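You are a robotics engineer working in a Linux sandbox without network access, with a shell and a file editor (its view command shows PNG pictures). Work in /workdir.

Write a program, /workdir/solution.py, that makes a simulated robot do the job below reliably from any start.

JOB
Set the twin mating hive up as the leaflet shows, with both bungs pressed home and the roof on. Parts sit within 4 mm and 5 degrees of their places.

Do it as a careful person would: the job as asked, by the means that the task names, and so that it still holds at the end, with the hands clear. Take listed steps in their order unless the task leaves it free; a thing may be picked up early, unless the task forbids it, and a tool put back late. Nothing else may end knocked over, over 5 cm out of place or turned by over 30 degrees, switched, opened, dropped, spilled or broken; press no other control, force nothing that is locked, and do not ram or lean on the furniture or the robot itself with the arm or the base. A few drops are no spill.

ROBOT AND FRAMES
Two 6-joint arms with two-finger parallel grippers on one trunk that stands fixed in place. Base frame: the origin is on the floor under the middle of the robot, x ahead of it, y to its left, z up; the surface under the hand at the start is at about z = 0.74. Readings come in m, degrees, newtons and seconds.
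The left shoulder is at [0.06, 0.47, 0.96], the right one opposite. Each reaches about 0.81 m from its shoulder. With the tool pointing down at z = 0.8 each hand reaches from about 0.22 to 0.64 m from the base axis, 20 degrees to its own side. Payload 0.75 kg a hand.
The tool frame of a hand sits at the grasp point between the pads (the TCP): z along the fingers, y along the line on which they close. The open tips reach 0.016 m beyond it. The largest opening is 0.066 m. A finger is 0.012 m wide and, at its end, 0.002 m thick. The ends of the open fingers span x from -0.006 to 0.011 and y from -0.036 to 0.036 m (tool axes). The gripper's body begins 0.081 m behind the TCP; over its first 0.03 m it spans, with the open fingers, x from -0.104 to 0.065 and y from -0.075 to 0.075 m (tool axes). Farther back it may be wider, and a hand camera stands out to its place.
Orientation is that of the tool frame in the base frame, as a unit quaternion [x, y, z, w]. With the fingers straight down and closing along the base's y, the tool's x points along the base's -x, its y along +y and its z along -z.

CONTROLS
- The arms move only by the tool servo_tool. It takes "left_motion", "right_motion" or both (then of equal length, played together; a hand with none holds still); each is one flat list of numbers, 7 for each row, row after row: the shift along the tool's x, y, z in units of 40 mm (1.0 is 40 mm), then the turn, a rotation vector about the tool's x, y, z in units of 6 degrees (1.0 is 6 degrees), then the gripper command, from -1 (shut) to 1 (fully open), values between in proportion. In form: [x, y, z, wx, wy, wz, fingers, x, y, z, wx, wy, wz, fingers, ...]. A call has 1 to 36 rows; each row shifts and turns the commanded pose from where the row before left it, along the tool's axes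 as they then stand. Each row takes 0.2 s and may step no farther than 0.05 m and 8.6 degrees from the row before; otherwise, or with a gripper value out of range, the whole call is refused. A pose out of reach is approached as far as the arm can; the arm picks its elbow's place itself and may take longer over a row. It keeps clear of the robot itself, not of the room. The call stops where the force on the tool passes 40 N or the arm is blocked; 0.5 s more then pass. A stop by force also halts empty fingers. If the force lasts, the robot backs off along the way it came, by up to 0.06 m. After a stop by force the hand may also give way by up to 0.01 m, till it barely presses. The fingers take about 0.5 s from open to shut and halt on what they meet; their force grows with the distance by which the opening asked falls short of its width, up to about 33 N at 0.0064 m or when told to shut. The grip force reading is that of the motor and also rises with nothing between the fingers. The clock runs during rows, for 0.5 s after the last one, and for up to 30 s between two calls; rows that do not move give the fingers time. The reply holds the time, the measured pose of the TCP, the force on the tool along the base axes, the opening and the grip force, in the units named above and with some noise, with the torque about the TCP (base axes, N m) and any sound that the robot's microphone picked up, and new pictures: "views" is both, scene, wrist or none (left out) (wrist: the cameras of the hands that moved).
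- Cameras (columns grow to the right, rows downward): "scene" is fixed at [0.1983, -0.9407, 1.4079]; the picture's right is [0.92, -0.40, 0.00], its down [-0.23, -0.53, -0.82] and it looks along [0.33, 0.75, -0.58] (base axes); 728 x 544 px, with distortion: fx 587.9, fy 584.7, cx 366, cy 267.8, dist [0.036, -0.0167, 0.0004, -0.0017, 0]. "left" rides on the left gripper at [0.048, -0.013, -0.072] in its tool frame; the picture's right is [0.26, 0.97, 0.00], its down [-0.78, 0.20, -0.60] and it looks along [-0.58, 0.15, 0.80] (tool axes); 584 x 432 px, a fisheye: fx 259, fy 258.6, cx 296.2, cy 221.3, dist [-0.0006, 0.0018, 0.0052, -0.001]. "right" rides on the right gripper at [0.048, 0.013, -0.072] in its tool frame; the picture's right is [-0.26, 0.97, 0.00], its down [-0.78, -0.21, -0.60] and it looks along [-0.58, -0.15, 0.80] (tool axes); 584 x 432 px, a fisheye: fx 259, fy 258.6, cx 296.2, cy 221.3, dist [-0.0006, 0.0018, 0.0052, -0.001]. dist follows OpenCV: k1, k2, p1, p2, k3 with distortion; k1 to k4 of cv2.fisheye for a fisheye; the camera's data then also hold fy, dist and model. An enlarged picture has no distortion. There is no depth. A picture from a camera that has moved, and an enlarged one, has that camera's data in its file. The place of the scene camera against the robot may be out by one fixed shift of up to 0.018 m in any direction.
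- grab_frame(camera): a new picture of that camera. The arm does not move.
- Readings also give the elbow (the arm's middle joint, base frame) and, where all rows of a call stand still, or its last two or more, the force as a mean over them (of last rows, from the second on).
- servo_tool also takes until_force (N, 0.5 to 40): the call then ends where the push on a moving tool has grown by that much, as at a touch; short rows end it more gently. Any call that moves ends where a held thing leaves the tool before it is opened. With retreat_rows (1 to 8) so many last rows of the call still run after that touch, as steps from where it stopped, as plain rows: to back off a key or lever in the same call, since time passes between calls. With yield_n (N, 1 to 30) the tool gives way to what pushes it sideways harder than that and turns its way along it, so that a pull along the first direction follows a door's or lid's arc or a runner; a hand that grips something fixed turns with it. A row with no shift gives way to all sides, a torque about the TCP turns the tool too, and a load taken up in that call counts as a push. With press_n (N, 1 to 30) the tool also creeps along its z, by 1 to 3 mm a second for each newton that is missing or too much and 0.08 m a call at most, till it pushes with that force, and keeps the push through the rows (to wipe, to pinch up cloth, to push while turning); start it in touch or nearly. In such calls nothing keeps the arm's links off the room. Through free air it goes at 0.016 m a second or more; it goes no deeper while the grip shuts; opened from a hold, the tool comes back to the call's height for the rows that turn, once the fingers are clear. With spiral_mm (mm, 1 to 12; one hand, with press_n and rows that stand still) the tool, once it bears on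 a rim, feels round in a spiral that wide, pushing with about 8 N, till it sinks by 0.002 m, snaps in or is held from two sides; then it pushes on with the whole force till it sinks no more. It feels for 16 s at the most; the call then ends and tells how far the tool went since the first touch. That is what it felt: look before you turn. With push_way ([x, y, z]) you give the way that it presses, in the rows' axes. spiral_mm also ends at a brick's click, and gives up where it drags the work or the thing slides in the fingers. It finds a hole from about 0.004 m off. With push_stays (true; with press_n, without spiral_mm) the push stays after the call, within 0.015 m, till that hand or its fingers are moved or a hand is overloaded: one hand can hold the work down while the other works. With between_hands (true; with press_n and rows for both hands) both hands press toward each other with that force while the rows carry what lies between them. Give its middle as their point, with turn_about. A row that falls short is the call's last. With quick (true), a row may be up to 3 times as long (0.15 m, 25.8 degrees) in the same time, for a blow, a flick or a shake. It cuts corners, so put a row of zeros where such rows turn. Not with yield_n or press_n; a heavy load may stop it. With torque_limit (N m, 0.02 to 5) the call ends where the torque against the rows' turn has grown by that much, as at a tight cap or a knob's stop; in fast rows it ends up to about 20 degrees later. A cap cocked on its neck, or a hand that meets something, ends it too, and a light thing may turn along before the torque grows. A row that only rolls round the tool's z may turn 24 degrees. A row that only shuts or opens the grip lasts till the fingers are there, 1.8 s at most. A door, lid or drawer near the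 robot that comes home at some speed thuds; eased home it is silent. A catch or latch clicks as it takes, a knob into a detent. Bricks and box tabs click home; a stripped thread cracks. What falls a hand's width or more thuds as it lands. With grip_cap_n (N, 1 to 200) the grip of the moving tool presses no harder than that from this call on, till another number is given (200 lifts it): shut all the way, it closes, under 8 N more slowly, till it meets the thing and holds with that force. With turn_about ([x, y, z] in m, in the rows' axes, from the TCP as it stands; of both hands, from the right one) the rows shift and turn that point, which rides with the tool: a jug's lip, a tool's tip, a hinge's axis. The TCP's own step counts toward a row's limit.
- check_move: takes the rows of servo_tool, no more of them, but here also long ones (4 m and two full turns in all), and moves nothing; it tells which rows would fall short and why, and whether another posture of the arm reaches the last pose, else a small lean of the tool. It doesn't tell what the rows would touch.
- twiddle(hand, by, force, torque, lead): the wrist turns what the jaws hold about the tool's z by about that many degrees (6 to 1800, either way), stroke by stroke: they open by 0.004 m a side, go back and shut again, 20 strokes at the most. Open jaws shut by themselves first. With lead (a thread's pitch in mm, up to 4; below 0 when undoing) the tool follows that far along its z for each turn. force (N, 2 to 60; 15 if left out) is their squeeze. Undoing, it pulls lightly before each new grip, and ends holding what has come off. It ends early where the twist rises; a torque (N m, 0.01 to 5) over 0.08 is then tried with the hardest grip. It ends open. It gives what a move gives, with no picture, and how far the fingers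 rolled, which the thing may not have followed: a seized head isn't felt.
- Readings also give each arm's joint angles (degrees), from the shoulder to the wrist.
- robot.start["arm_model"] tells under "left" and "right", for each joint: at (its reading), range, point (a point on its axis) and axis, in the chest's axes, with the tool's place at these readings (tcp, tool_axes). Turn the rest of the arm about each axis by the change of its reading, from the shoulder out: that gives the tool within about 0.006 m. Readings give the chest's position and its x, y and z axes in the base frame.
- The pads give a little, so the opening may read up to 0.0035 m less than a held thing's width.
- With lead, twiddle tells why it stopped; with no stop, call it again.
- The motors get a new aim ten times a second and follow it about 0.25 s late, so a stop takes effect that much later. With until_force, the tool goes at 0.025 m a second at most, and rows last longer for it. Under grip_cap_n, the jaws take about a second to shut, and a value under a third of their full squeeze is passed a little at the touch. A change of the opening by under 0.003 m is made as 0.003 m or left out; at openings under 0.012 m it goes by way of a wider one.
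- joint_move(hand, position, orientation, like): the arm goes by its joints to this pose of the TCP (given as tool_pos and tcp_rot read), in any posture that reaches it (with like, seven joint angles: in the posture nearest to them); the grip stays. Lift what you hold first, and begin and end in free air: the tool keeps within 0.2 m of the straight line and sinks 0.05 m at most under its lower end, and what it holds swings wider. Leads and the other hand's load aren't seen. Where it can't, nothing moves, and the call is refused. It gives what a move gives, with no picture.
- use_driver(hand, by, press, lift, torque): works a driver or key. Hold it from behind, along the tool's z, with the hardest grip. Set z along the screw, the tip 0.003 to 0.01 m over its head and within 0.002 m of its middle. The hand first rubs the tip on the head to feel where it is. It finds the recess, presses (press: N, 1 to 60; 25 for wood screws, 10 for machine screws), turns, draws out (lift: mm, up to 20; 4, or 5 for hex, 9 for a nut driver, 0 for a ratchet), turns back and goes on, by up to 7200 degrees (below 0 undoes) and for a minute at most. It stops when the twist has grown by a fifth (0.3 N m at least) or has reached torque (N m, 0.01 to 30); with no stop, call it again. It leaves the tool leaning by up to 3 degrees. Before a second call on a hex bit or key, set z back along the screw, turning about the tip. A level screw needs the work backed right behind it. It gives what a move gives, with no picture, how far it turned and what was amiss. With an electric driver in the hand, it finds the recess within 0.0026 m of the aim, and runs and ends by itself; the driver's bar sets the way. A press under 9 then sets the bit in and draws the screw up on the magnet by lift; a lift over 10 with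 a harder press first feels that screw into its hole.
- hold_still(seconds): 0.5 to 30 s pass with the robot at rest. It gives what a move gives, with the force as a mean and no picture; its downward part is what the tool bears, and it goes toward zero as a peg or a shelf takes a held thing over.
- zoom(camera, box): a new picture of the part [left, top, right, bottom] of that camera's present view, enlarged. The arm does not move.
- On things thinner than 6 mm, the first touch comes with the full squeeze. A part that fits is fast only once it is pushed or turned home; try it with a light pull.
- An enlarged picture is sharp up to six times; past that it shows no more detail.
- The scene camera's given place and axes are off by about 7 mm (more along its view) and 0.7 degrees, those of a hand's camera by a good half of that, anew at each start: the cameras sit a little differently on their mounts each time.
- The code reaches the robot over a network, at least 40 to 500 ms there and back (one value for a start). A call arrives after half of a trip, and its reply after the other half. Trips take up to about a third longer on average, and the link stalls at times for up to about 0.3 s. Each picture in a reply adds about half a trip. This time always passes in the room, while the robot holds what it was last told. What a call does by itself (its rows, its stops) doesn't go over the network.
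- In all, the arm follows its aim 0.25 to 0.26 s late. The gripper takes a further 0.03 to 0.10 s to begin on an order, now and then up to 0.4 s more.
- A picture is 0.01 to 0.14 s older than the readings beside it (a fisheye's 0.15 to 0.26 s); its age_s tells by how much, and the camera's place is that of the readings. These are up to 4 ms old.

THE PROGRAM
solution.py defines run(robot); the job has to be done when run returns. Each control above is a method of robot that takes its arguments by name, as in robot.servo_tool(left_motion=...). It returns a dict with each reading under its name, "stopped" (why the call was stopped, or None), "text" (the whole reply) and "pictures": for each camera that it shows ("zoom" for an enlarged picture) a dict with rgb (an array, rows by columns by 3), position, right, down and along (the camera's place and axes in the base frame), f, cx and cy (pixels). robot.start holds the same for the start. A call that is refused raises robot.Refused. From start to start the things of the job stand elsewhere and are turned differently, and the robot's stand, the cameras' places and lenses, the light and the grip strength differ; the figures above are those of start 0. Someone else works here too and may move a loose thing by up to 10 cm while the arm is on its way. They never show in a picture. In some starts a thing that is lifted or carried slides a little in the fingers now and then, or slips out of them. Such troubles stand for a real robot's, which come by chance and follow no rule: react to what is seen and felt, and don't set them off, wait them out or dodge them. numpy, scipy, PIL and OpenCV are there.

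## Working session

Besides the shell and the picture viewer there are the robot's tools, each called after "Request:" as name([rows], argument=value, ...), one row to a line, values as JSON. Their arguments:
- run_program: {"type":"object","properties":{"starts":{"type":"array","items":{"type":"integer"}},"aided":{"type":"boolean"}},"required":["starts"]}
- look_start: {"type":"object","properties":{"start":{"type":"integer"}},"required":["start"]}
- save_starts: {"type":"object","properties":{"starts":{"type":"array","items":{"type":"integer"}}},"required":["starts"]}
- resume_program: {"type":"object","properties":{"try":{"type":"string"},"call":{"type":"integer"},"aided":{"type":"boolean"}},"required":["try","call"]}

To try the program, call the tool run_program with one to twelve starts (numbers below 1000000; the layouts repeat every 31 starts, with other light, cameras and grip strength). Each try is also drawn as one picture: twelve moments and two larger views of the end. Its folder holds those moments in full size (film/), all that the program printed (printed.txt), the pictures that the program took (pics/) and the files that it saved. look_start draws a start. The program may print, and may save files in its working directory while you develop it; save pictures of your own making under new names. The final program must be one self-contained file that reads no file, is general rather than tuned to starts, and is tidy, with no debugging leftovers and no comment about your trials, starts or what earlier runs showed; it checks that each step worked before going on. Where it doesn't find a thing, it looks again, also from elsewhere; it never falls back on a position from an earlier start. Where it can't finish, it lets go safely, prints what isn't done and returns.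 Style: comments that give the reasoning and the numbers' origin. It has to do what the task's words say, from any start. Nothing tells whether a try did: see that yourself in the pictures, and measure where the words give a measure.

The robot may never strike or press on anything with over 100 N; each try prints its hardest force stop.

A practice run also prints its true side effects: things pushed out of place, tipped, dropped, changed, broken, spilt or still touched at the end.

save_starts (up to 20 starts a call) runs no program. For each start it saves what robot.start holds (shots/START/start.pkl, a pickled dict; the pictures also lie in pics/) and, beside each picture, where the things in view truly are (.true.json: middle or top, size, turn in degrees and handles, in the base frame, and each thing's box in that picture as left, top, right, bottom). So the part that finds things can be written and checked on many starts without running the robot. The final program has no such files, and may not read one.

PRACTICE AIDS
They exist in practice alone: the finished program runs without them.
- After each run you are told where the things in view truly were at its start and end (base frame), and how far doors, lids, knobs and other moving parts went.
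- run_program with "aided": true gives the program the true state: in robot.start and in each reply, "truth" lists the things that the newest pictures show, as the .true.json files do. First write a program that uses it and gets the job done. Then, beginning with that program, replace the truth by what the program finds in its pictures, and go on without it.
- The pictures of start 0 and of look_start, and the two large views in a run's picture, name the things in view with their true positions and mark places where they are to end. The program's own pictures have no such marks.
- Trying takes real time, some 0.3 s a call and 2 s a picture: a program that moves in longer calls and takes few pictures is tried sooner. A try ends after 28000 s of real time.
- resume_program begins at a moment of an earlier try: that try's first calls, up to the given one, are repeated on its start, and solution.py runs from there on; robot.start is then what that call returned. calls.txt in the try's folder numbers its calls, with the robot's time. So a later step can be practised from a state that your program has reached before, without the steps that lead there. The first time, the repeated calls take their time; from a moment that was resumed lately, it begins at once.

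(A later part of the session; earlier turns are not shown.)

View /workdir/v/a.png

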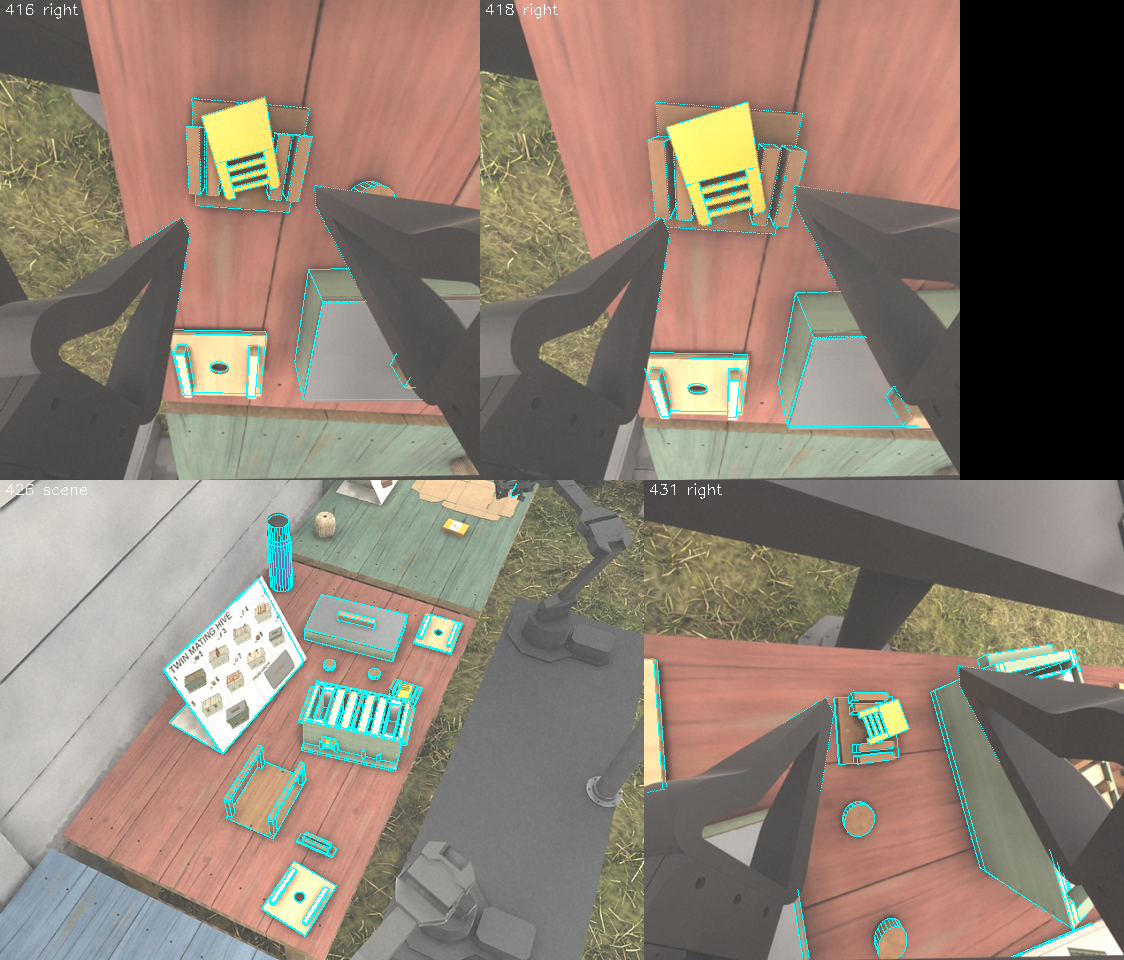

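```bash
cd /workdir && sed -n 418,424p runs/034_start26/calls.txt | cut -c1-600; cat src/80_handling.py
```

```text
418 883.6 s zoom
419 886.5 s servo_tool
420 887.4 s servo_tool
421 888.7 s hold_still
422 890.1 s servo_tool
423 892.6 s servo_tool
424 894.6 s servo_tool


# ---------------------------------------------------------------------------------------------
# Taking hold of things, putting them aside, and passing them from hand to hand.  Ways to do so
# are compared by a cost; an easy hold costs about 2.
# ---------------------------------------------------------------------------------------------

BACK_OFF = 0.05             # a hand comes and goes this far along its fingers
LINE_UP = 9 * MM            # the height of a hand is good to about 5 mm
SQUEEZE = 0.005             # the opening may read 3.5 mm less than a held thing's width, known to 1.5 mm
REGRASP, IN_THE_WAY = 16, 25        # putting a thing down to take it anew; putting another aside first
NO_ROOM = 60                        # taking a thing for which the hand reaches no free spot

Plan = collections.namedtuple("Plan", "cost hand name grip tool width")


def leaning(rng, count):
    """Random attitudes of a hand that points down, leaning towards its camera or away from it."""
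    return pose(turn(2, rng.uniform(-np.pi, np.pi, count)) @ turn(1, np.pi - rng.uniform(0, 62 * DEG, count))
                @ turn(2, rng.choice((0, np.pi), count) + rng.normal(size=count) * 12 * DEG))


class Handler(Seeker):
    def __init__(self, robot):
        super().__init__(robot)
        self.grips = {kind: Grips(kind, self.shapes[kind], self.robot_shapes) for kind in PINCHES}
        self.tried, self.keep_clear, self.misses = [], [], collections.Counter()

    # ---- rating holds ----

    def loose(self, *without):
        """The things that could be put aside."""
        return [name for name in self.around(*without) if kind_of(name) in RESTS and name not in self.seated]

    def reach_cost(self, hand, *tools, leeway=0.0):
        """The strain of passing through several stacks of tool poses, one after the other."""
        angles = np.array([solve(stack, hand) for stack in tools])
        swing = abs(angles - angles[0]).max((0, -1))
        return strain(angles, leeway).max(0) + np.where(swing < 60 * DEG, (swing / (40 * DEG)) ** 2, np.inf)

    def rooms_for(self, tools, opening, names):
        """The hand's least clearances from the bench and from some things, on its way to these poses."""
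        probes, solids = self.hand_probes(opening), self.solids(names)
        return np.min([clearances(tools @ shift(z=-back), probes, solids) for back in (0, 0.02, BACK_OFF)], axis=0)

    def opening_for(self, tool, width, names, leeways):
        """The fingers open as far as leaves equal room inside and outside of them."""
        openings = np.minimum(width + np.array(leeways) * MM, FULL_OPENING)
        return max(openings, key=lambda opening: min(self.rooms_for(tool, opening, names).min(), (opening - width) / 2))

    def rate(self, hand, tools, openings, lift, names, loose=(), leeway=0.0):
        """The cost of each tool pose among some things, and of the straight way up from there."""
        cost = self.reach_cost(hand, tools, shift(z=lift) @ tools, tools @ shift(z=-BACK_OFF), leeway=leeway)
        openings = np.broadcast_to(openings, cost.shape)
        movable = np.array([[name in loose] for name in ("bench", *names, "mount")])
        for opening in np.unique(openings[np.isfinite(cost)]):
            some = np.flatnonzero(np.isfinite(cost) & (openings == opening))
            rooms = self.rooms_for(tools[some], opening, names)
            tight, barred = (np.maximum(6 * MM - rooms, 0) / (4 * MM)) ** 2, np.where(movable, IN_THE_WAY, np.inf)
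            cost[some] += np.where(rooms > np.where(movable, MM, -2 * MM), tight, barred).sum(0)
        # The hand's camera sees most from above.
        return cost + 0.5 * (1 - tools[:, 2, 0]) + 0.7 * (1 + tools[:, 2, 2])

    def lift_for(self, name):
        """How far a thing has to rise to be free of all round it."""
        lifts = np.array([0.025, 0.04, 0.06, 0.08, 0.1, 0.12])
        probes = self.load_probes(name, np.eye(4))
        room = clearance(pose(p=np.outer(lifts, UP)) @ self.pose(name), probes, self.solids(self.around(name)))
        return lifts[np.argmax(room > min(0.012, room.max() - MM))]

    def plan_taking(self, name, values=None, loose=()):
        """The best way to take a thing; values tell for each hand what each hold costs from then on."""
        grips, M, lift, plans = self.grips[kind_of(name)], self.pose(name), self.lift_for(name), []
        for hand in HANDS:
            cost = grips.costs + (0 if values is None else values[hand])
            some = np.flatnonzero(np.isfinite(cost))
            openings = grips.widths[some] + 0.01
            cost[some] += self.rate(hand, M @ grips.tools[some], openings, lift, self.around(name), loose)
            # A hold that was used on this thing before has not done the job.
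            for plan in self.tried:
                if (plan.hand, plan.name) == (hand, name):
                    distance, angle = gap(plan.tool, grips.tools)
                    cost += 3 * np.exp(-distance / 0.03 - angle / (30 * DEG))
            best = np.argmin(cost)
            plans.append(Plan(cost[best], hand, name, best, grips.tools[best], grips.widths[best]))
        return min(plans, key=lambda plan: plan.cost)

    def in_the_way(self, tool, opening, loose):
        """The loose things that a hand would touch on its way to a pose; that way is noted to be kept clear."""
        points = apply(np.array([tool, tool @ shift(z=-BACK_OFF)]), self.hand_probes(opening)[:, :3]).reshape(-1, 3)
        blockers = [name for name, room in zip(loose, self.rooms_for(tool, opening, loose)[1:]) if room <= MM]
        if blockers:
            self.keep_clear.append(footprint(points[points[:, 2] < points[:, 2].min() + 0.09]))
        return blockers

    def pick_up(self, plan, pinned=()):
        """Takes a thing as planned, or else the first thing that has to be put aside for that."""
        if not np.isfinite(plan.cost):
            return self.draw_out(plan.name)
        pinned = (*pinned, plan.name)
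        blockers = self.in_the_way(self.pose(plan.name) @ plan.tool, plan.width + 0.01, self.loose(*pinned))
        if blockers and plan.cost >= IN_THE_WAY:
            self.pick_up_any(blockers, pinned)
        else:
            self.take(plan)

    def pick_up_any(self, names, pinned=()):
        self.pick_up(min((self.plan_clearing(name, pinned) for name in names), key=lambda plan: plan.cost), pinned)

    # ---- one hand ----

    def inspect(self, hand, name, *more):
        """Looks through the hand's camera at a thing, and at others if they show."""
        seen = self.look(hand, [*more, name])
        if seen.get("hive") is False and self.look("scene", ["hive"], self.corners("hive"))["hive"]:
            seen["hive"] = None
        self.miss_none(seen)
        return seen

    def miss_none(self, seen):
        gone = [name for name in seen if seen[name] is False and name not in FIXTURES]
        for name in set(gone) & set(self.around()):
            self.lose(name)
        if gone:
            raise Trouble(f"the {gone[0]} is not where it was")

    def neighbours(self, name):
        """What may have been moved into the way, or helps to tell where the hand is."""
        return [other for other in self.unseated() if other != name and self.apart(name, other) < 0.1]

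    def reach_for(self, hand, name, tool, width):
        """Brings the open fingers round a thing, correcting by what the hand's camera shows."""
        def aim(back=0.0):
            return self.pose(name) @ tool @ shift(z=-back)

        def room():
            return self.rooms_for(aim(), self.arms[hand].opening, self.around(name)).min()

        self.set_opening(hand, self.opening_for(aim(), width, self.around(name), (26, 20, 15, 10)))
        self.travel(hand, aim(BACK_OFF))
        aim_before, room_before = aim(), room()
        self.inspect(hand, name, *self.neighbours(name))
        if gap(aim_before, aim())[0] > 0.02:
            raise Trouble(f"the {name} has moved")
        if room() < min(room_before, 0) - 4 * MM:
            raise Trouble(f"something has come too near the {name}")
        self.glide(hand, aim(0.02))
        self.inspect(hand, name)
        self.settle(hand, aim(0.02), 2 * MM)
        self.glide(hand, aim(), CREEP)
        if np.linalg.norm(self.miss(hand, aim())[0]) < 0.012:
            self.settle(hand, aim(), 1.8 * MM, CREEP, tries=3, height=2 * MM)
        if np.linalg.norm(self.miss(hand, aim())[0]) > 6.5 * MM:
            raise Trouble(f"the {hand} hand does not get round the {name}")

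    def grip(self, hand, name, grip):
        """Shuts the fingers on a thing; it then lies centred between them and flat against their pads."""
        arm, grips = self.arms[hand], self.grips[kind_of(name)]
        tool, width = grips.tools[grip], grips.widths[grip]
        self.set_opening(hand, 0)
        if not max(width - SQUEEZE, MM) < arm.opening < width + 3 * MM:
            raise Trouble(f"the {hand} hand missed the {name}")
        about = pose(p=PINCH)
        off = difference(about, inverse(self.pose(hand)) @ self.pose(name) @ tool @ about) * [1, 0, 1, 0, 1, 0]
        held = about @ motion(off) @ inverse(about) @ inverse(tool)
        own = adjoint(inverse(held) @ about)
        self.add(name, hand, held, own @ spread([1.5, 0.5, 1.5], [2, 2.5, 2]) @ own.T, self.nodes[name].shape)
        self.nodes[name].play = own @ spread([3, 0.3, 3], [1.5, 5, 1.5]) @ own.T
        arm.load, arm.width, arm.attempts = name, width, 0

    def take(self, plan):
        hand, lift = plan.hand, self.lift_for(plan.name)
        self.tried.append(plan)
        self.rest(OTHER_HAND[hand])
        self.reach_for(hand, plan.name, plan.tool, plan.width)
        try:
            self.grip(hand, plan.name, plan.grip)
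        except Trouble:
            # The thing is sought anew; if that does not help, it is being seen wrongly.
            self.misses[plan.name] += 1
            self.lose(plan.name, mistaken=self.misses[plan.name] % 2 == 0)
            raise
        self.nudge(hand, lift * UP)
        self.check_load(hand)

    def holds(self, hand):
        arm = self.arms[hand]
        return arm.opening > max(arm.width - SQUEEZE, MM)

    def check_load(self, hand):
        if not self.holds(hand):
            raise Trouble(f"the {self.arms[hand].load} slipped out of the {hand} hand")
        self.inspect(hand, self.arms[hand].load)

    def withdraw(self, hand, opening):
        """Opens the fingers and draws them back along themselves.  If they are caught, they go back and open wider."""
        for wider in (0, 0.008, 0.016):
            self.set_opening(hand, opening + wider)
            start = self.pose(hand)
            self.glide(hand, start @ shift(z=-0.02), CREEP)
            if self.arms[hand].force[2] > CAUGHT or self.miss(hand, start)[0][2] > 0.008:
                break
            self.glide(hand, start, afresh=True)
        else:
            raise Trouble(f"the {hand} hand does not come free")
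        self.glide(hand, self.pose(hand) @ shift(z=0.02 - BACK_OFF), afresh=True)
        self.anchor(hand)

    def let_go(self, hand, parent=None, leeways=(16, 12, 8, 5)):
        arm = self.arms[hand]
        name, arm.load = arm.load, None
        self.attach(name, parent)
        self.loosen(name, spread(1.5, 1.5))
        self.nodes[name].play = FREE_PLAY
        self.level(name)
        self.withdraw(hand, self.opening_for(self.pose(hand), arm.width, self.around(name), leeways))

    # ---- with a fingertip ----

    def touch_down(self, hand, name, tool):
        """Sets the shut fingers down on a thing, at a pose in its frame."""
        self.rest(OTHER_HAND[hand])
        self.set_opening(hand, 0)
        self.travel(hand, shift(z=0.025) @ self.pose(name) @ tool)
        self.inspect(hand, name)
        self.settle(hand, shift(z=LINE_UP) @ self.pose(name) @ tool, 2 * MM, point=FINGERTIP)
        self.glide(hand, self.pose(name) @ tool, CREEP, FINGERTIP)
        self.press(hand, 2, rows=10)

    def stroke_starts(self, name, ways):
        """For each way to draw a thing: a spot for a fingertip, on its top or behind it as a rake, and its cost."""
        rng, shape, M, eye = self.rng, self.nodes[name].shape, self.pose(name), self.middle(name) + UP
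        behind = (shape.radius + 0.03) * rng.uniform(size=(len(ways), 1)) ** 2 - 5 * MM
        aside = rng.normal(size=(len(ways), 1)) * shape.radius / 3
        rays = aside * np.cross(UP, ways) - behind * ways - UP
        nearness, faces = shape.cast(apply(inverse(M), eye), rays @ M[:3, :3])
        spots = eye + rays / np.where(nearness > 0, nearness, 1 / (eye[2] - TABLE_Z))[:, None]
        # The thing stays upright while the finger's push, with its friction, points well inside its foot.
        hull = apply(M, shape.hull)
        foot = footprint(hull[hull[:, 2] < hull[:, 2].min() + 3 * MM])
        aims = np.stack([spots, spots + (spots[:, 2:] - hull[:, 2].min()) * ways], 1)
        tipping = np.maximum(0.01 + ground_gap(foot, footprint(aims[:, :, None])).max(1), 0) / MM
        on_top = np.where(shape.normals[faces] @ M[2, :3] > 0.8, tipping + rng.uniform(0, 6), np.inf)
        # A rake has to come down behind the thing, and to meet it near its middle.
        outside = ground_gap(self.footprint(name), footprint(spots[:, None])) > 0
        raking = np.where(outside, (4 * aside[:, 0] / shape.radius) ** 2, np.inf)
        return spots, np.where(nearness > 0, on_top, raking)

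    def draw_out(self, name):
        """Draws a thing that no hand can take over the bench by a fingertip: nearer, and into the open."""
        others, pulls, plans = self.around(name), 0.08 * COMPASS, []
        swept = np.maximum(self.footprint(name) + pulls @ COMPASS.T, self.footprint(name))
        rooms = np.min([self.bench_gap(swept)] + [ground_gap(swept, self.footprint(other)) for other in others], axis=0)
        for hand in HANDS:
            far = np.linalg.norm((self.middle(name) + pulls - shoulder(hand))[:, :2], axis=1)
            worth = np.clip(0.02 - rooms, 0, 0.04) / 0.005 + far / 0.01
            ways = self.rng.choice(np.argsort(worth)[:len(pulls) // 4], 20000)
            spots, cost = self.stroke_starts(name, COMPASS[ways])
            tools = pose(p=spots + 7 * MM * UP) @ leaning(self.rng, len(spots)) @ pose(p=-FINGERTIP)
            cost += worth[ways] + self.rate(hand, tools, 0, 0.02, self.around(), [name])
            best = np.argsort(cost)[:200]
            tools, some = tools[best], pulls[ways[best]]
            cost = cost[best] + sum(self.rate(hand, pose(p=way) @ tools, 0, 0.02, others) for way in (some / 2, some))
            plans.append((cost.min(), hand, tools[np.argmin(cost)], some[np.argmin(cost)]))
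        cost, hand, tool, pull = min(plans, key=lambda plan: plan[0])
        if not np.isfinite(cost):
            raise Trouble(f"no hand can get at the {name}")
        self.touch_down(hand, name, inverse(self.pose(name)) @ tool)
        self.press(hand, 2, sway=np.outer(np.linspace(0, 1, 20), pull))
        self.nudge(hand, 0.05 * UP)
        self.set_opening(hand, FULL_OPENING)
        self.lose(name)
        self.discover(hand)

    # ---- putting things down ----

    def bench_gap(self, prints):
        """How far footprints stay inside the bench's edges."""
        low, high = self.bench_span()
        return (np.r_[high, -low] - prints[..., ::len(COMPASS) // 4]).min(-1)

    def free_spots(self, name, count=9000):
        """Poses at which a thing can be left, and their costs."""
        kind, shape, rng = kind_of(name), self.nodes[name].shape, self.rng
        others, cells = self.around(name), BENCH_GRID[self.bench_seen]
        zones = np.array([self.footprint(other) for other in others] + [zone - 0.008 for zone in self.keep_clear])
        room = ground_gap(footprint(cells[:, None])[:, None], zones).min(1)
        cells = cells[(room > np.sort(shape.high - shape.low)[1] / 2) & (from_shoulders(cells) < 0.68)]
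        R = turn(2, rng.uniform(-np.pi, np.pi, count)) @ turn(0, rng.choice(RESTS.get(kind, (-90, 90)), count) * DEG)
        spots = np.zeros((0, 4, 4))
        if len(cells):
            spots = lying(shape, R, *(rng.choice(cells, count) - R @ shape.centre).T[:2])
        prints = footprint(apply(spots, shape.hull))
        gaps = np.min([self.bench_gap(prints) + 0.015] + [ground_gap(prints, zone) for zone in zones], axis=0)
        cells = np.rint((apply(spots, shape.samples)[..., :2] - BENCH_GRID[0, 0, :2]) / 0.01).astype(int)
        bare = self.bench_seen[tuple(np.clip(cells, 0, np.array(self.bench_seen.shape) - 1).T)].mean(0)
        good = (gaps > 0.012) & (bare > 0.7)
        spots, costs = spots[good], (np.maximum(0.05 - gaps[good], 0) / 0.016) ** 2
        # One cover also lies well on the battens of the other.
        for other in self.loose(name):
            if kind == kind_of(other) == "cover" and self.pose(other)[2, 3] < TABLE_Z + 3 * MM:
                stacked = self.pose(other) @ standing(0, 0, shape.high[2], np.arange(24) * 15 * DEG)
                prints = footprint(apply(stacked, shape.hull))
                gaps = np.min([ground_gap(prints, zone) for zone in np.delete(zones, others.index(other), 0)], axis=0)
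                stacked = stacked[gaps > 0.005]
                spots, costs = np.vstack([spots, stacked]), np.r_[costs, np.full(len(stacked), 5.0)]
        return spots, costs + np.linalg.norm(spots[:, :2, 3] - self.pose(name)[:2, 3], axis=1) / 0.2

    def plan_clearing(self, name, pinned=()):
        """The best way to take a thing that is only to be put aside."""
        grips, (spots, costs) = self.grips[kind_of(name)], self.free_spots(name)
        some = self.rng.permutation(len(spots))[:300]
        poses = spots[some, None] @ grips.tools
        return self.plan_taking(name, {hand: (strain(solve(poses, hand)) + costs[some, None]).min(0, initial=NO_ROOM)
                                       for hand in HANDS}, self.loose(name, *pinned))

    def choose_spot(self, hand, values):
        """The free spot within the hand's reach from which the thing is best taken again."""
        name = self.arms[hand].load
        grips, (spots, costs) = self.grips[kind_of(name)], self.free_spots(name)
        # A thing that was taken from a higher place may have to drop the last bit, as the hand meets the bench first.
        held, opening = inverse(self.nodes[name].local), self.arms[hand].width + 0.01
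        drops = np.clip(-clearance(spots @ held, self.hand_probes(opening), []), 0, 0.025)
        spots[:, 2, 3] += drops
        costs += drops / (3 * MM) + self.rate(hand, spots @ held, opening, 0.04, self.around())
        order = np.argsort(costs)[:min(400, np.isfinite(costs).sum())]
        spots, costs = spots[order], costs[order]
        if not len(spots):
            raise Trouble(f"there is no room to put the {name} down")
        # First by the arms' reach alone, then exactly for the best few.
        later = np.full(len(spots), 100.0)
        for tilt, taker in itertools.product(np.unique(spots[:, 2, 1].round(1)), HANDS):
            some = np.flatnonzero(spots[:, 2, 1].round(1) == tilt)
            value = grips.costs + (0 if values is None else values[taker])
            holds = np.flatnonzero(grips.off_bench(spots[some[0]]) & np.isfinite(value))
            holds = holds[np.argsort(value[holds] + self.rng.uniform(0, 4, len(holds)))[:120]]
            cost = strain(solve(spots[some, None] @ grips.tools[holds], taker)) + value[holds]
            later[some] = np.minimum(later[some], cost.min(1, initial=np.inf))

        def total(index):
            with self.imagining({name: spots[index]}):
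                return costs[index] + min(self.plan_taking(name, values).cost, 100)

        return spots[min(np.argsort(costs + later)[:5], key=total)]

    def put_down(self, hand, values=None):
        name = self.arms[hand].load
        spot = self.choose_spot(hand, values)

        def aim(height):
            return shift(z=height) @ spot @ inverse(self.nodes[name].local)

        self.rest(OTHER_HAND[hand])
        self.travel(hand, aim(0.04))
        self.inspect(hand, name, *self.neighbours(name))
        self.glide(hand, aim(0.012))
        self.settle(hand, aim(0.012), 4 * MM, tries=2)
        self.glide(hand, aim(0.002), CREEP)
        self.press(hand, 2)
        self.let_go(hand)
        self.inspect(hand, name)

    def put_down_blind(self, hand):
        """Puts down a thing of which it is not known how it lies in the fingers."""
        name = self.arms[hand].load
        tool = self.choose_spot(hand, None) @ inverse(self.nodes[name].local)
        self.travel(hand, shift(z=self.nodes[name].shape.radius) @ tool)
        self.press(hand, 2, rows=30)
        self.let_go(hand, leeways=(30,))
        self.lose(name)

    # ---- two hands ----

    def meeting(self, giver, held, tool):
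        """Where in the air a thing is best passed on, and the cost; held and tool are the two holds."""
        count, taker = 4000, OTHER_HAND[giver]
        places = self.rng.uniform((0.26, -0.16, 0.98), (0.42, 0.16, 1.08), (count, 3))
        given = pose(Rotation.random(count, self.rng).as_matrix(), places)
        M = given @ inverse(held)
        tools = {giver: given, taker: M @ tool}
        cost = sum(self.reach_cost(hand, stack, stack @ shift(z=-BACK_OFF)) + abs(solve(stack, hand)[:, 3:]).sum(1) / 6
                   for hand, stack in tools.items())
        # Each wrist stays on its own side and over the thing, and the thing hangs as upright as it can.
        left, right = (apply(tools[hand], -HAND_LENGTH * UP) for hand in HANDS)
        apart = (left[:, 1] - right[:, 1] > 0.24) & (np.minimum(left, right)[:, 2] > 0.98)
        cost += 1 - M[:, 2, 2] + np.where(apart, 0, np.inf)
        return M[np.argmin(cost)], cost.min()

    def passing_costs(self, giver, values):
        """The cost of handing a thing over, for each hold of the taker's."""
        arm = self.arms[giver]
        grips, held = self.grips[kind_of(arm.load)], inverse(self.nodes[arm.load].local)
        (room,) = grips.beside(held[None], np.array([arm.width]))
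        return values[OTHER_HAND[giver]] + grips.costs + passing_cost(room)

    def pass_on(self, giver, costs):
        taker, arm = OTHER_HAND[giver], self.arms[giver]
        name = arm.load
        grips, held = self.grips[kind_of(name)], inverse(self.nodes[name].local)
        plans = [(*self.meeting(giver, held, grips.tools[grip]), grip) for grip in np.argsort(costs)[:25]]
        M, cost, grip = min(plans, key=lambda plan: plan[1] + costs[plan[2]])
        if not np.isfinite(cost + costs[grip]):
            raise Trouble(f"the {name} cannot be handed over")
        self.rest(taker)
        self.travel(giver, M @ held)
        self.check_load(giver)
        self.reach_for(taker, name, grips.tools[grip], grips.widths[grip])
        self.grip(taker, name, grip)
        arm.load = None
        self.withdraw(giver, arm.width + 0.016)
        self.check_load(taker)
        self.rest(giver)
```

```bash
cd /workdir && cat src/70_motion.py
```

```text
# ---------------------------------------------------------------------------------------------
# Moving.  The joints stick: each one follows only once its command has crossed a band of friction.
# The program keeps count of where in that band each command stands and crosses it when a joint
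# has to turn round; what is left it takes out by the readings.
# ---------------------------------------------------------------------------------------------

# Measured joint by joint: the reading less the command in the band's middle, per metre of lever; the
# size of the jerks in which it moves; and its stiffness in N m per radian under a push with the fingertips.
SAG = np.radians([0, 2.1, 1, 2, 0.4, 0])
SMALLEST_STEP = np.radians([0.03, 0.06, 0.08, 0.3, 0.3, 0.3])
STIFFNESS = np.array([43, 265, 227, 10, 37, 10])
FAST, SLOW, CREEP = 0.03, 0.012, 0.004      # metres in one row of 0.2 s
DRAWN_IN = np.radians([0, -20, 110, 0, 70, 0])
# In free air the joints' friction reads as an upward force between -4 and 8 N.  Well beyond these,
# the hand is caught, or it bears on something.
CAUGHT, BEARING = -5.5, 12
STAND_OFF = 0.015       # a long move ends up to a centimetre off its aim, so it ends this far from all things


def take_up(slack, before, after):
    """Where the commands stand in their bands after the joints have moved."""
    # Half of each band, a little under its measure; the shoulder's grows with its load.
    band = np.radians([0.1, 0.28 + 0.92 * wrist_reach(after), 0.22, 0.1, 0.12, 0.1])
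    return np.clip(slack + 2 * band * (after - before) / SMALLEST_STEP, -band, band)


class Trouble(Exception):
    """A step did not go as planned."""


class Mover(Looker):
    def __init__(self, robot):
        super().__init__(robot)
        for arm in self.arms.values():
            arm.slack, arm.fingers, arm.load = np.zeros(6), 1.0, None
            self.anchor(arm.hand)
            arm.resting = self.resting_posture(arm.hand)

    # ---- room for the hands ----

    def hand_probes(self, opening):
        return hand_probes(self.robot_shapes, opening)

    def load_probes(self, name, held):
        points = apply(held, self.nodes[name].shape.probes)
        return np.c_[points, np.zeros(len(points))]

    def around(self, *without):
        """The things that no hand holds."""
        return [name for name in self.things if name not in (*without, *(arm.load for arm in self.arms.values()))]

    def solids(self, names):
        return [(self.nodes[name].shape, self.pose(name)) for name in names] + [(self.robot_shapes["mount"], np.eye(4))]

    def hand_bodies(self, tool, opening):
        parts = self.robot_shapes
        return ([(parts[side], tool @ shift(y=side * opening / 2)) for side in (-1, 1)]
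                + [(parts["palm"], tool), (parts["camera"], tool)])

    def arm_bodies(self, hand):
        arm = self.arms[hand]
        found = self.hand_bodies(self.pose(hand), arm.opening)
        found.append((self.robot_shapes["forearm"], links(arm.angles, hand)[3]))
        return found + ([(self.nodes[arm.load].shape, self.pose(arm.load))] if arm.load else [])

    # ---- single calls ----

    def command_for(self, hand, angles):
        """The commanded angles at which the joints read these ones, in free air."""
        return angles + self.arms[hand].slack - SAG * levers(angles, hand)

    def anchor(self, hand):
        """The robot does not tell its command, and a sum of rows drifts; in free air the readings give it."""
        self.arms[hand].command = forward(self.command_for(hand, self.arms[hand].angles), hand)

    def send(self, hand, commands, fingers=None, **options):
        """Plays commanded poses; two still rows at the end let the arm come to rest before a picture."""
        arm = self.arms[hand]
        commands = np.concatenate([[arm.command], commands, [commands[-1]] * 2])
        steps = difference(commands[:-1], commands[1:]) / np.repeat([40 * MM, 6 * DEG], 3)
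        fingers = np.broadcast_to(arm.fingers if fingers is None else fingers, len(steps))
        rows, arm.fingers = np.c_[steps, fingers], fingers[-1]
        for first in range(0, len(rows), 36):
            part = rows[first:first + 36]
            reply = self.robot.servo_tool(**{f"{hand}_motion": part.ravel().tolist()}, **options)
            self.note(reply)
            arm.command = commands[first + len(part)]
            short = [key for key in reply if "out of reach" in key]
            if reply["stopped"] or short:
                self.anchor(hand)
                raise Trouble(f"the {hand} arm stopped: {reply['stopped'] or reply[short[0]]}")
        return reply

    def play(self, hand, path, pace, afresh=False):
        """Leads the readings along a path of joint angles, starting and ending softly.

        afresh: the command's lead over the readings, as left by pressing on something, is given up.
        """
        arm = self.arms[hand]
        path = np.vstack([arm.angles, path])
        tools = forward(path, hand)
        distances, angles = gap(tools[:-1], tools[1:])
        turning = np.maximum(angles, abs(np.diff(path, axis=0)).max(1)) / (5 * DEG * np.sqrt(pace / FAST))
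        rows = np.r_[0, np.cumsum(np.maximum(distances / pace, turning) + 1e-9)]
        speeds = np.arange(1.0, np.ceil(rows[-1] + min(rows[-1], 2)) + 1)
        speeds = np.minimum(np.minimum(speeds, speeds[::-1]), 3)
        done = np.cumsum(speeds) / speeds.sum()
        wanted = np.stack([np.interp(done * rows[-1], rows, joint) for joint in path.T], 1)
        lead = solve(arm.command, hand) - self.command_for(hand, arm.angles)
        commands, before = [], arm.angles
        for share, angles in zip(done, wanted):
            arm.slack = take_up(arm.slack, before, angles)
            commands.append(self.command_for(hand, angles) + (1 - afresh * share) * lead)
            before = angles
        self.send(hand, forward(np.array(commands), hand))

    def set_opening(self, hand, opening):
        self.send(hand, [self.arms[hand].command], np.clip(2 * opening / FULL_OPENING - 1, -1, 1))

    # ---- short, exact moves ----

    def glide(self, hand, tool, pace=SLOW, point=PINCH, afresh=False):
        """Takes the hand to a true pose, with a point of it going straight."""
        arm = self.arms[hand]
        goal = self.reading_for(hand, tool)
        change = solve(goal, hand) - arm.angles
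        if (change + arm.angles < LOWEST - 8 * DEG).any() or (change + arm.angles > HIGHEST + 8 * DEG).any():
            raise Trouble(f"the {hand} arm cannot reach that far")
        # Wrist joints with less than a jerk to go stay put; the big joints bring the point to its place.
        change[3:][abs(change[3:]) < SMALLEST_STEP[3:]] = 0
        about = pose(p=point)
        for _ in range(2):
            angles = arm.angles + change
            slope = adjoint(inverse(about))[:3] @ jacobian(angles, hand)[:, :3]
            change[:3] += np.linalg.solve(slope, difference(forward(angles, hand) @ about, goal @ about)[:3])
        goal = forward(arm.angles + change, hand)
        count = 2 + int(gap(arm.read, goal)[0] / 0.02 + gap(arm.read, goal)[1] / (10 * DEG))
        path = solve(blend(arm.read @ about, goal @ about, np.linspace(0, 1, count)[1:]) @ inverse(about), hand)
        self.play(hand, path, pace, afresh)

    def miss(self, hand, tool, point=PINCH):
        """How far a point of the hand lies off its place, in the base's axes, and the hand's turn off its own."""
        now = self.pose(hand)
        return apply(now, point) - apply(tool, point), gap(now, tool)[1]

    def settle(self, hand, tool, within, pace=SLOW, point=PINCH, tries=6, height=5 * MM):
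        """Glides to a pose and corrects until the point is within a distance of its place.

        The shoulder's wide band of friction makes the height coarser than the rest, so a height
        that is near enough is left alone.  A hand that bears on something is not pushed on.
        """
        for attempt in range(tries + 1):
            off, angle = self.miss(hand, tool, point)
            if np.linalg.norm(off[:2]) < within and abs(off[2]) < height and angle < 0.6 * DEG + within / 0.25:
                return True
            if attempt < tries and self.arms[hand].force[2] < BEARING:
                self.glide(hand, shift(z=off[2] * (abs(off[2]) < 0.7 * height)) @ tool, pace, point)
        return False

    def nudge(self, hand, offset):
        """Shifts the hand straight.  After a push the first part of the way only takes the push off."""
        goal = pose(p=offset) @ self.pose(hand)
        for _ in range(5):
            self.glide(hand, goal, afresh=True)
            self.anchor(hand)
            if self.miss(hand, goal)[0] @ unit(offset) > -6 * MM:
                return
        raise Trouble(f"the {hand} hand does not come free")

    def press(self, hand, force, rows=6, sway=None, way=-UP):
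        """Lets the hand sink until it pushes with a force; sway lists shifts to go through meanwhile."""
        arm = self.arms[hand]
        before, shifts = arm.angles, np.zeros((rows, 3)) if sway is None else sway
        self.send(hand, pose(p=shifts) @ arm.command, press_n=force, push_way=(way @ arm.read[:3, :3]).tolist())
        arm.slack = take_up(arm.slack, before, arm.angles)
        self.anchor(hand)

    def bear_down(self, hand, force):
        """Pushes straight down with the fingertips.  The soft joints give way sideways, so the command goes askew."""
        arm = self.arms[hand]
        slope = arm.read[:3, :3] @ adjoint(pose(p=-FINGERTIP))[:3] @ jacobian(arm.angles, hand)
        way = unit(slope / STIFFNESS @ slope.T @ -UP)
        # A stop by force only means that the push was firm enough.
        with contextlib.suppress(Trouble):
            self.press(hand, force * -way[2], rows=12, way=way)
        self.nudge(hand, -0.025 * way)

    # ---- long moves ----

    def ways(self, hand, start, end):
        """Joint paths between two postures, the plainest first."""
        count = 4 + int(abs(end - start).max() / (4 * DEG))
        shares = np.linspace(0, 1, count)[:, None]
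        straight = start + (end - start) * shares
        # With the arm's own turn taken out, the hand can turn about one axis: a load then stays level.
        first, last = (turn(2, -angles[0]) @ forward(angles, hand)[:3, :3] for angles in (start, end))
        spin = Rotation.from_matrix(last @ first.T).as_rotvec()
        wrists = links(straight, hand)[4][:, :3, 3]
        for lift in (0, 0.04, 0.08, 0.14):
            raised = wrists + lift * np.minimum(4 * np.minimum(shares, 1 - shares), 1) * UP
            turns = [turn(2, straight[:, 0]) @ Rotation.from_rotvec(shares * vector).as_matrix() @ first
                     for vector in (spin, spin - 2 * np.pi * unit(spin))]
            for R in turns + [forward(straight, hand)[:, :3, :3]]:
                path = solve(pose(R, raised) @ shift(z=HAND_LENGTH), hand)
                if (abs(np.diff(path, axis=0)).max() < 25 * DEG and (path > LOWEST - 8 * DEG).all()
                        and (path < HIGHEST + 8 * DEG).all()):
                    yield path
            if not lift:
                yield straight

    def surroundings(self, hand):
        """The probes of a hand and its load, and all that they have to keep clear of."""
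        arm = self.arms[hand]
        probes = self.hand_probes(arm.opening)
        if arm.load:
            probes = np.vstack([probes, self.load_probes(arm.load, self.nodes[arm.load].local)])
        return probes, self.solids(self.around()) + self.arm_bodies(OTHER_HAND[hand])

    def way_out(self, hand, tool, room):
        """The shortest straight shift that gives a hand at a pose that much room, or the most there is."""
        ways = unit(np.vstack([UP, -tool[:3, 2], COMPASS[::12] + 0.4 * UP]))
        lengths = np.arange(0, 0.1, 0.008)
        offsets = ways[:, None] * lengths[:, None]
        tools = pose(p=offsets) @ tool
        rooms = clearance(tools, *self.surroundings(hand))
        costs = lengths + 8 * np.maximum(room - rooms, 0) + 0.01 * (np.arange(len(ways)) > 1)[:, None]
        # On its way the hand must not get into anything, nor out of reach.
        barred = (rooms < min(rooms[0, 0], 3 * MM) - 1.5 * MM) | np.isinf(strain(solve(tools, hand), 7 * DEG))
        costs[:, 1:][np.cumsum(barred[:, 1:], axis=1) > 0] = np.inf
        return offsets.reshape(-1, 3)[np.argmin(costs)]

    def route(self, hand, start, end):
        """A path that is as clear of everything as its two ends allow, or None."""
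        probes, obstacles = self.surroundings(hand)
        error = inverse(self.arms[hand].read) @ self.pose(hand)
        for path in self.ways(hand, start, end):
            tools = forward(path, hand) @ error
            start_off, end_off = (np.linalg.norm(tools[:, :3, 3] - tools[i, :3, 3], axis=1) for i in (0, -1))
            # Under way, the hand may be a centimetre lower than it is told.
            sunk = pose(p=np.outer(np.minimum(np.minimum(start_off, end_off) / 12, 0.01), -UP)) @ tools
            room = np.minimum(clearance(tools, probes, obstacles), clearance(sunk, probes, obstacles))
            if (room > np.minimum(np.minimum(start_off / 6 + room[0], end_off / 6 + room[-1]) - 3 * MM, 0.018)).all():
                return path
        return None

    def travel(self, hand, tool):
        """Takes the hand, and what it holds, through free air to a little over a true pose."""
        offset = self.way_out(hand, self.pose(hand), 0.6 * STAND_OFF)
        if offset.any():
            self.nudge(hand, offset)
        tool = shift(z=0.007) @ tool
        tool = pose(p=self.way_out(hand, tool, STAND_OFF)) @ tool
        start, end = self.arms[hand].angles, solve(self.reading_for(hand, tool), hand)
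        path = self.route(hand, start, end)
        # Otherwise the arm draws in and rises, swings, and reaches out again.
        for height in (0.5, 1.0):
            if path is None:
                drawn = [angles + height * (DRAWN_IN - angles) * [0, 1, 1, 0, 0, 0] for angles in (start, end)]
                legs = [self.route(hand, a, b) for a, b in itertools.pairwise([start, *drawn, end])]
                path = np.vstack(legs) if all(leg is not None for leg in legs) else None
        if path is None:
            raise Trouble(f"the {hand} arm finds no free way")
        self.play(hand, path, FAST, afresh=True)
        self.anchor(hand)

    def resting_posture(self, hand):
        """The arm turned outwards, so that it hides as little of the bench from the scene camera as it can."""
        view, parts = self.pose("scene camera"), self.robot_shapes
        spots = np.stack(np.meshgrid(np.linspace(0.24, 0.8, 20), np.linspace(-0.7, 0.6, 40), TABLE_Z), -1)
        rays = apply(inverse(view), spots.reshape(-1, 3))

        def hidden(angles):
            frames = links(angles, hand)
            bodies = [(parts["upper arm"], frames[1]), (parts["forearm"], frames[3])]
            bodies += self.hand_bodies(frames[6], FULL_OPENING)
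            return np.sum(trace(bodies, view, rays)[1] >= 0) + 3 * abs(angles[0])

        return min((np.radians([-SIDE[hand] * waist, lean, elbow, 0, 60, 0]) for waist in (45, 70, 90, 110, 125)
                    for lean, elbow in ((-20, 110), (15, 90), (-45, 135))), key=hidden)

    def at_rest(self, hand):
        return abs(self.arms[hand].angles - self.arms[hand].resting).max() < 12 * DEG

    def rest(self, hand):
        if not self.at_rest(hand):
            self.travel(hand, forward(self.arms[hand].resting, hand))
```

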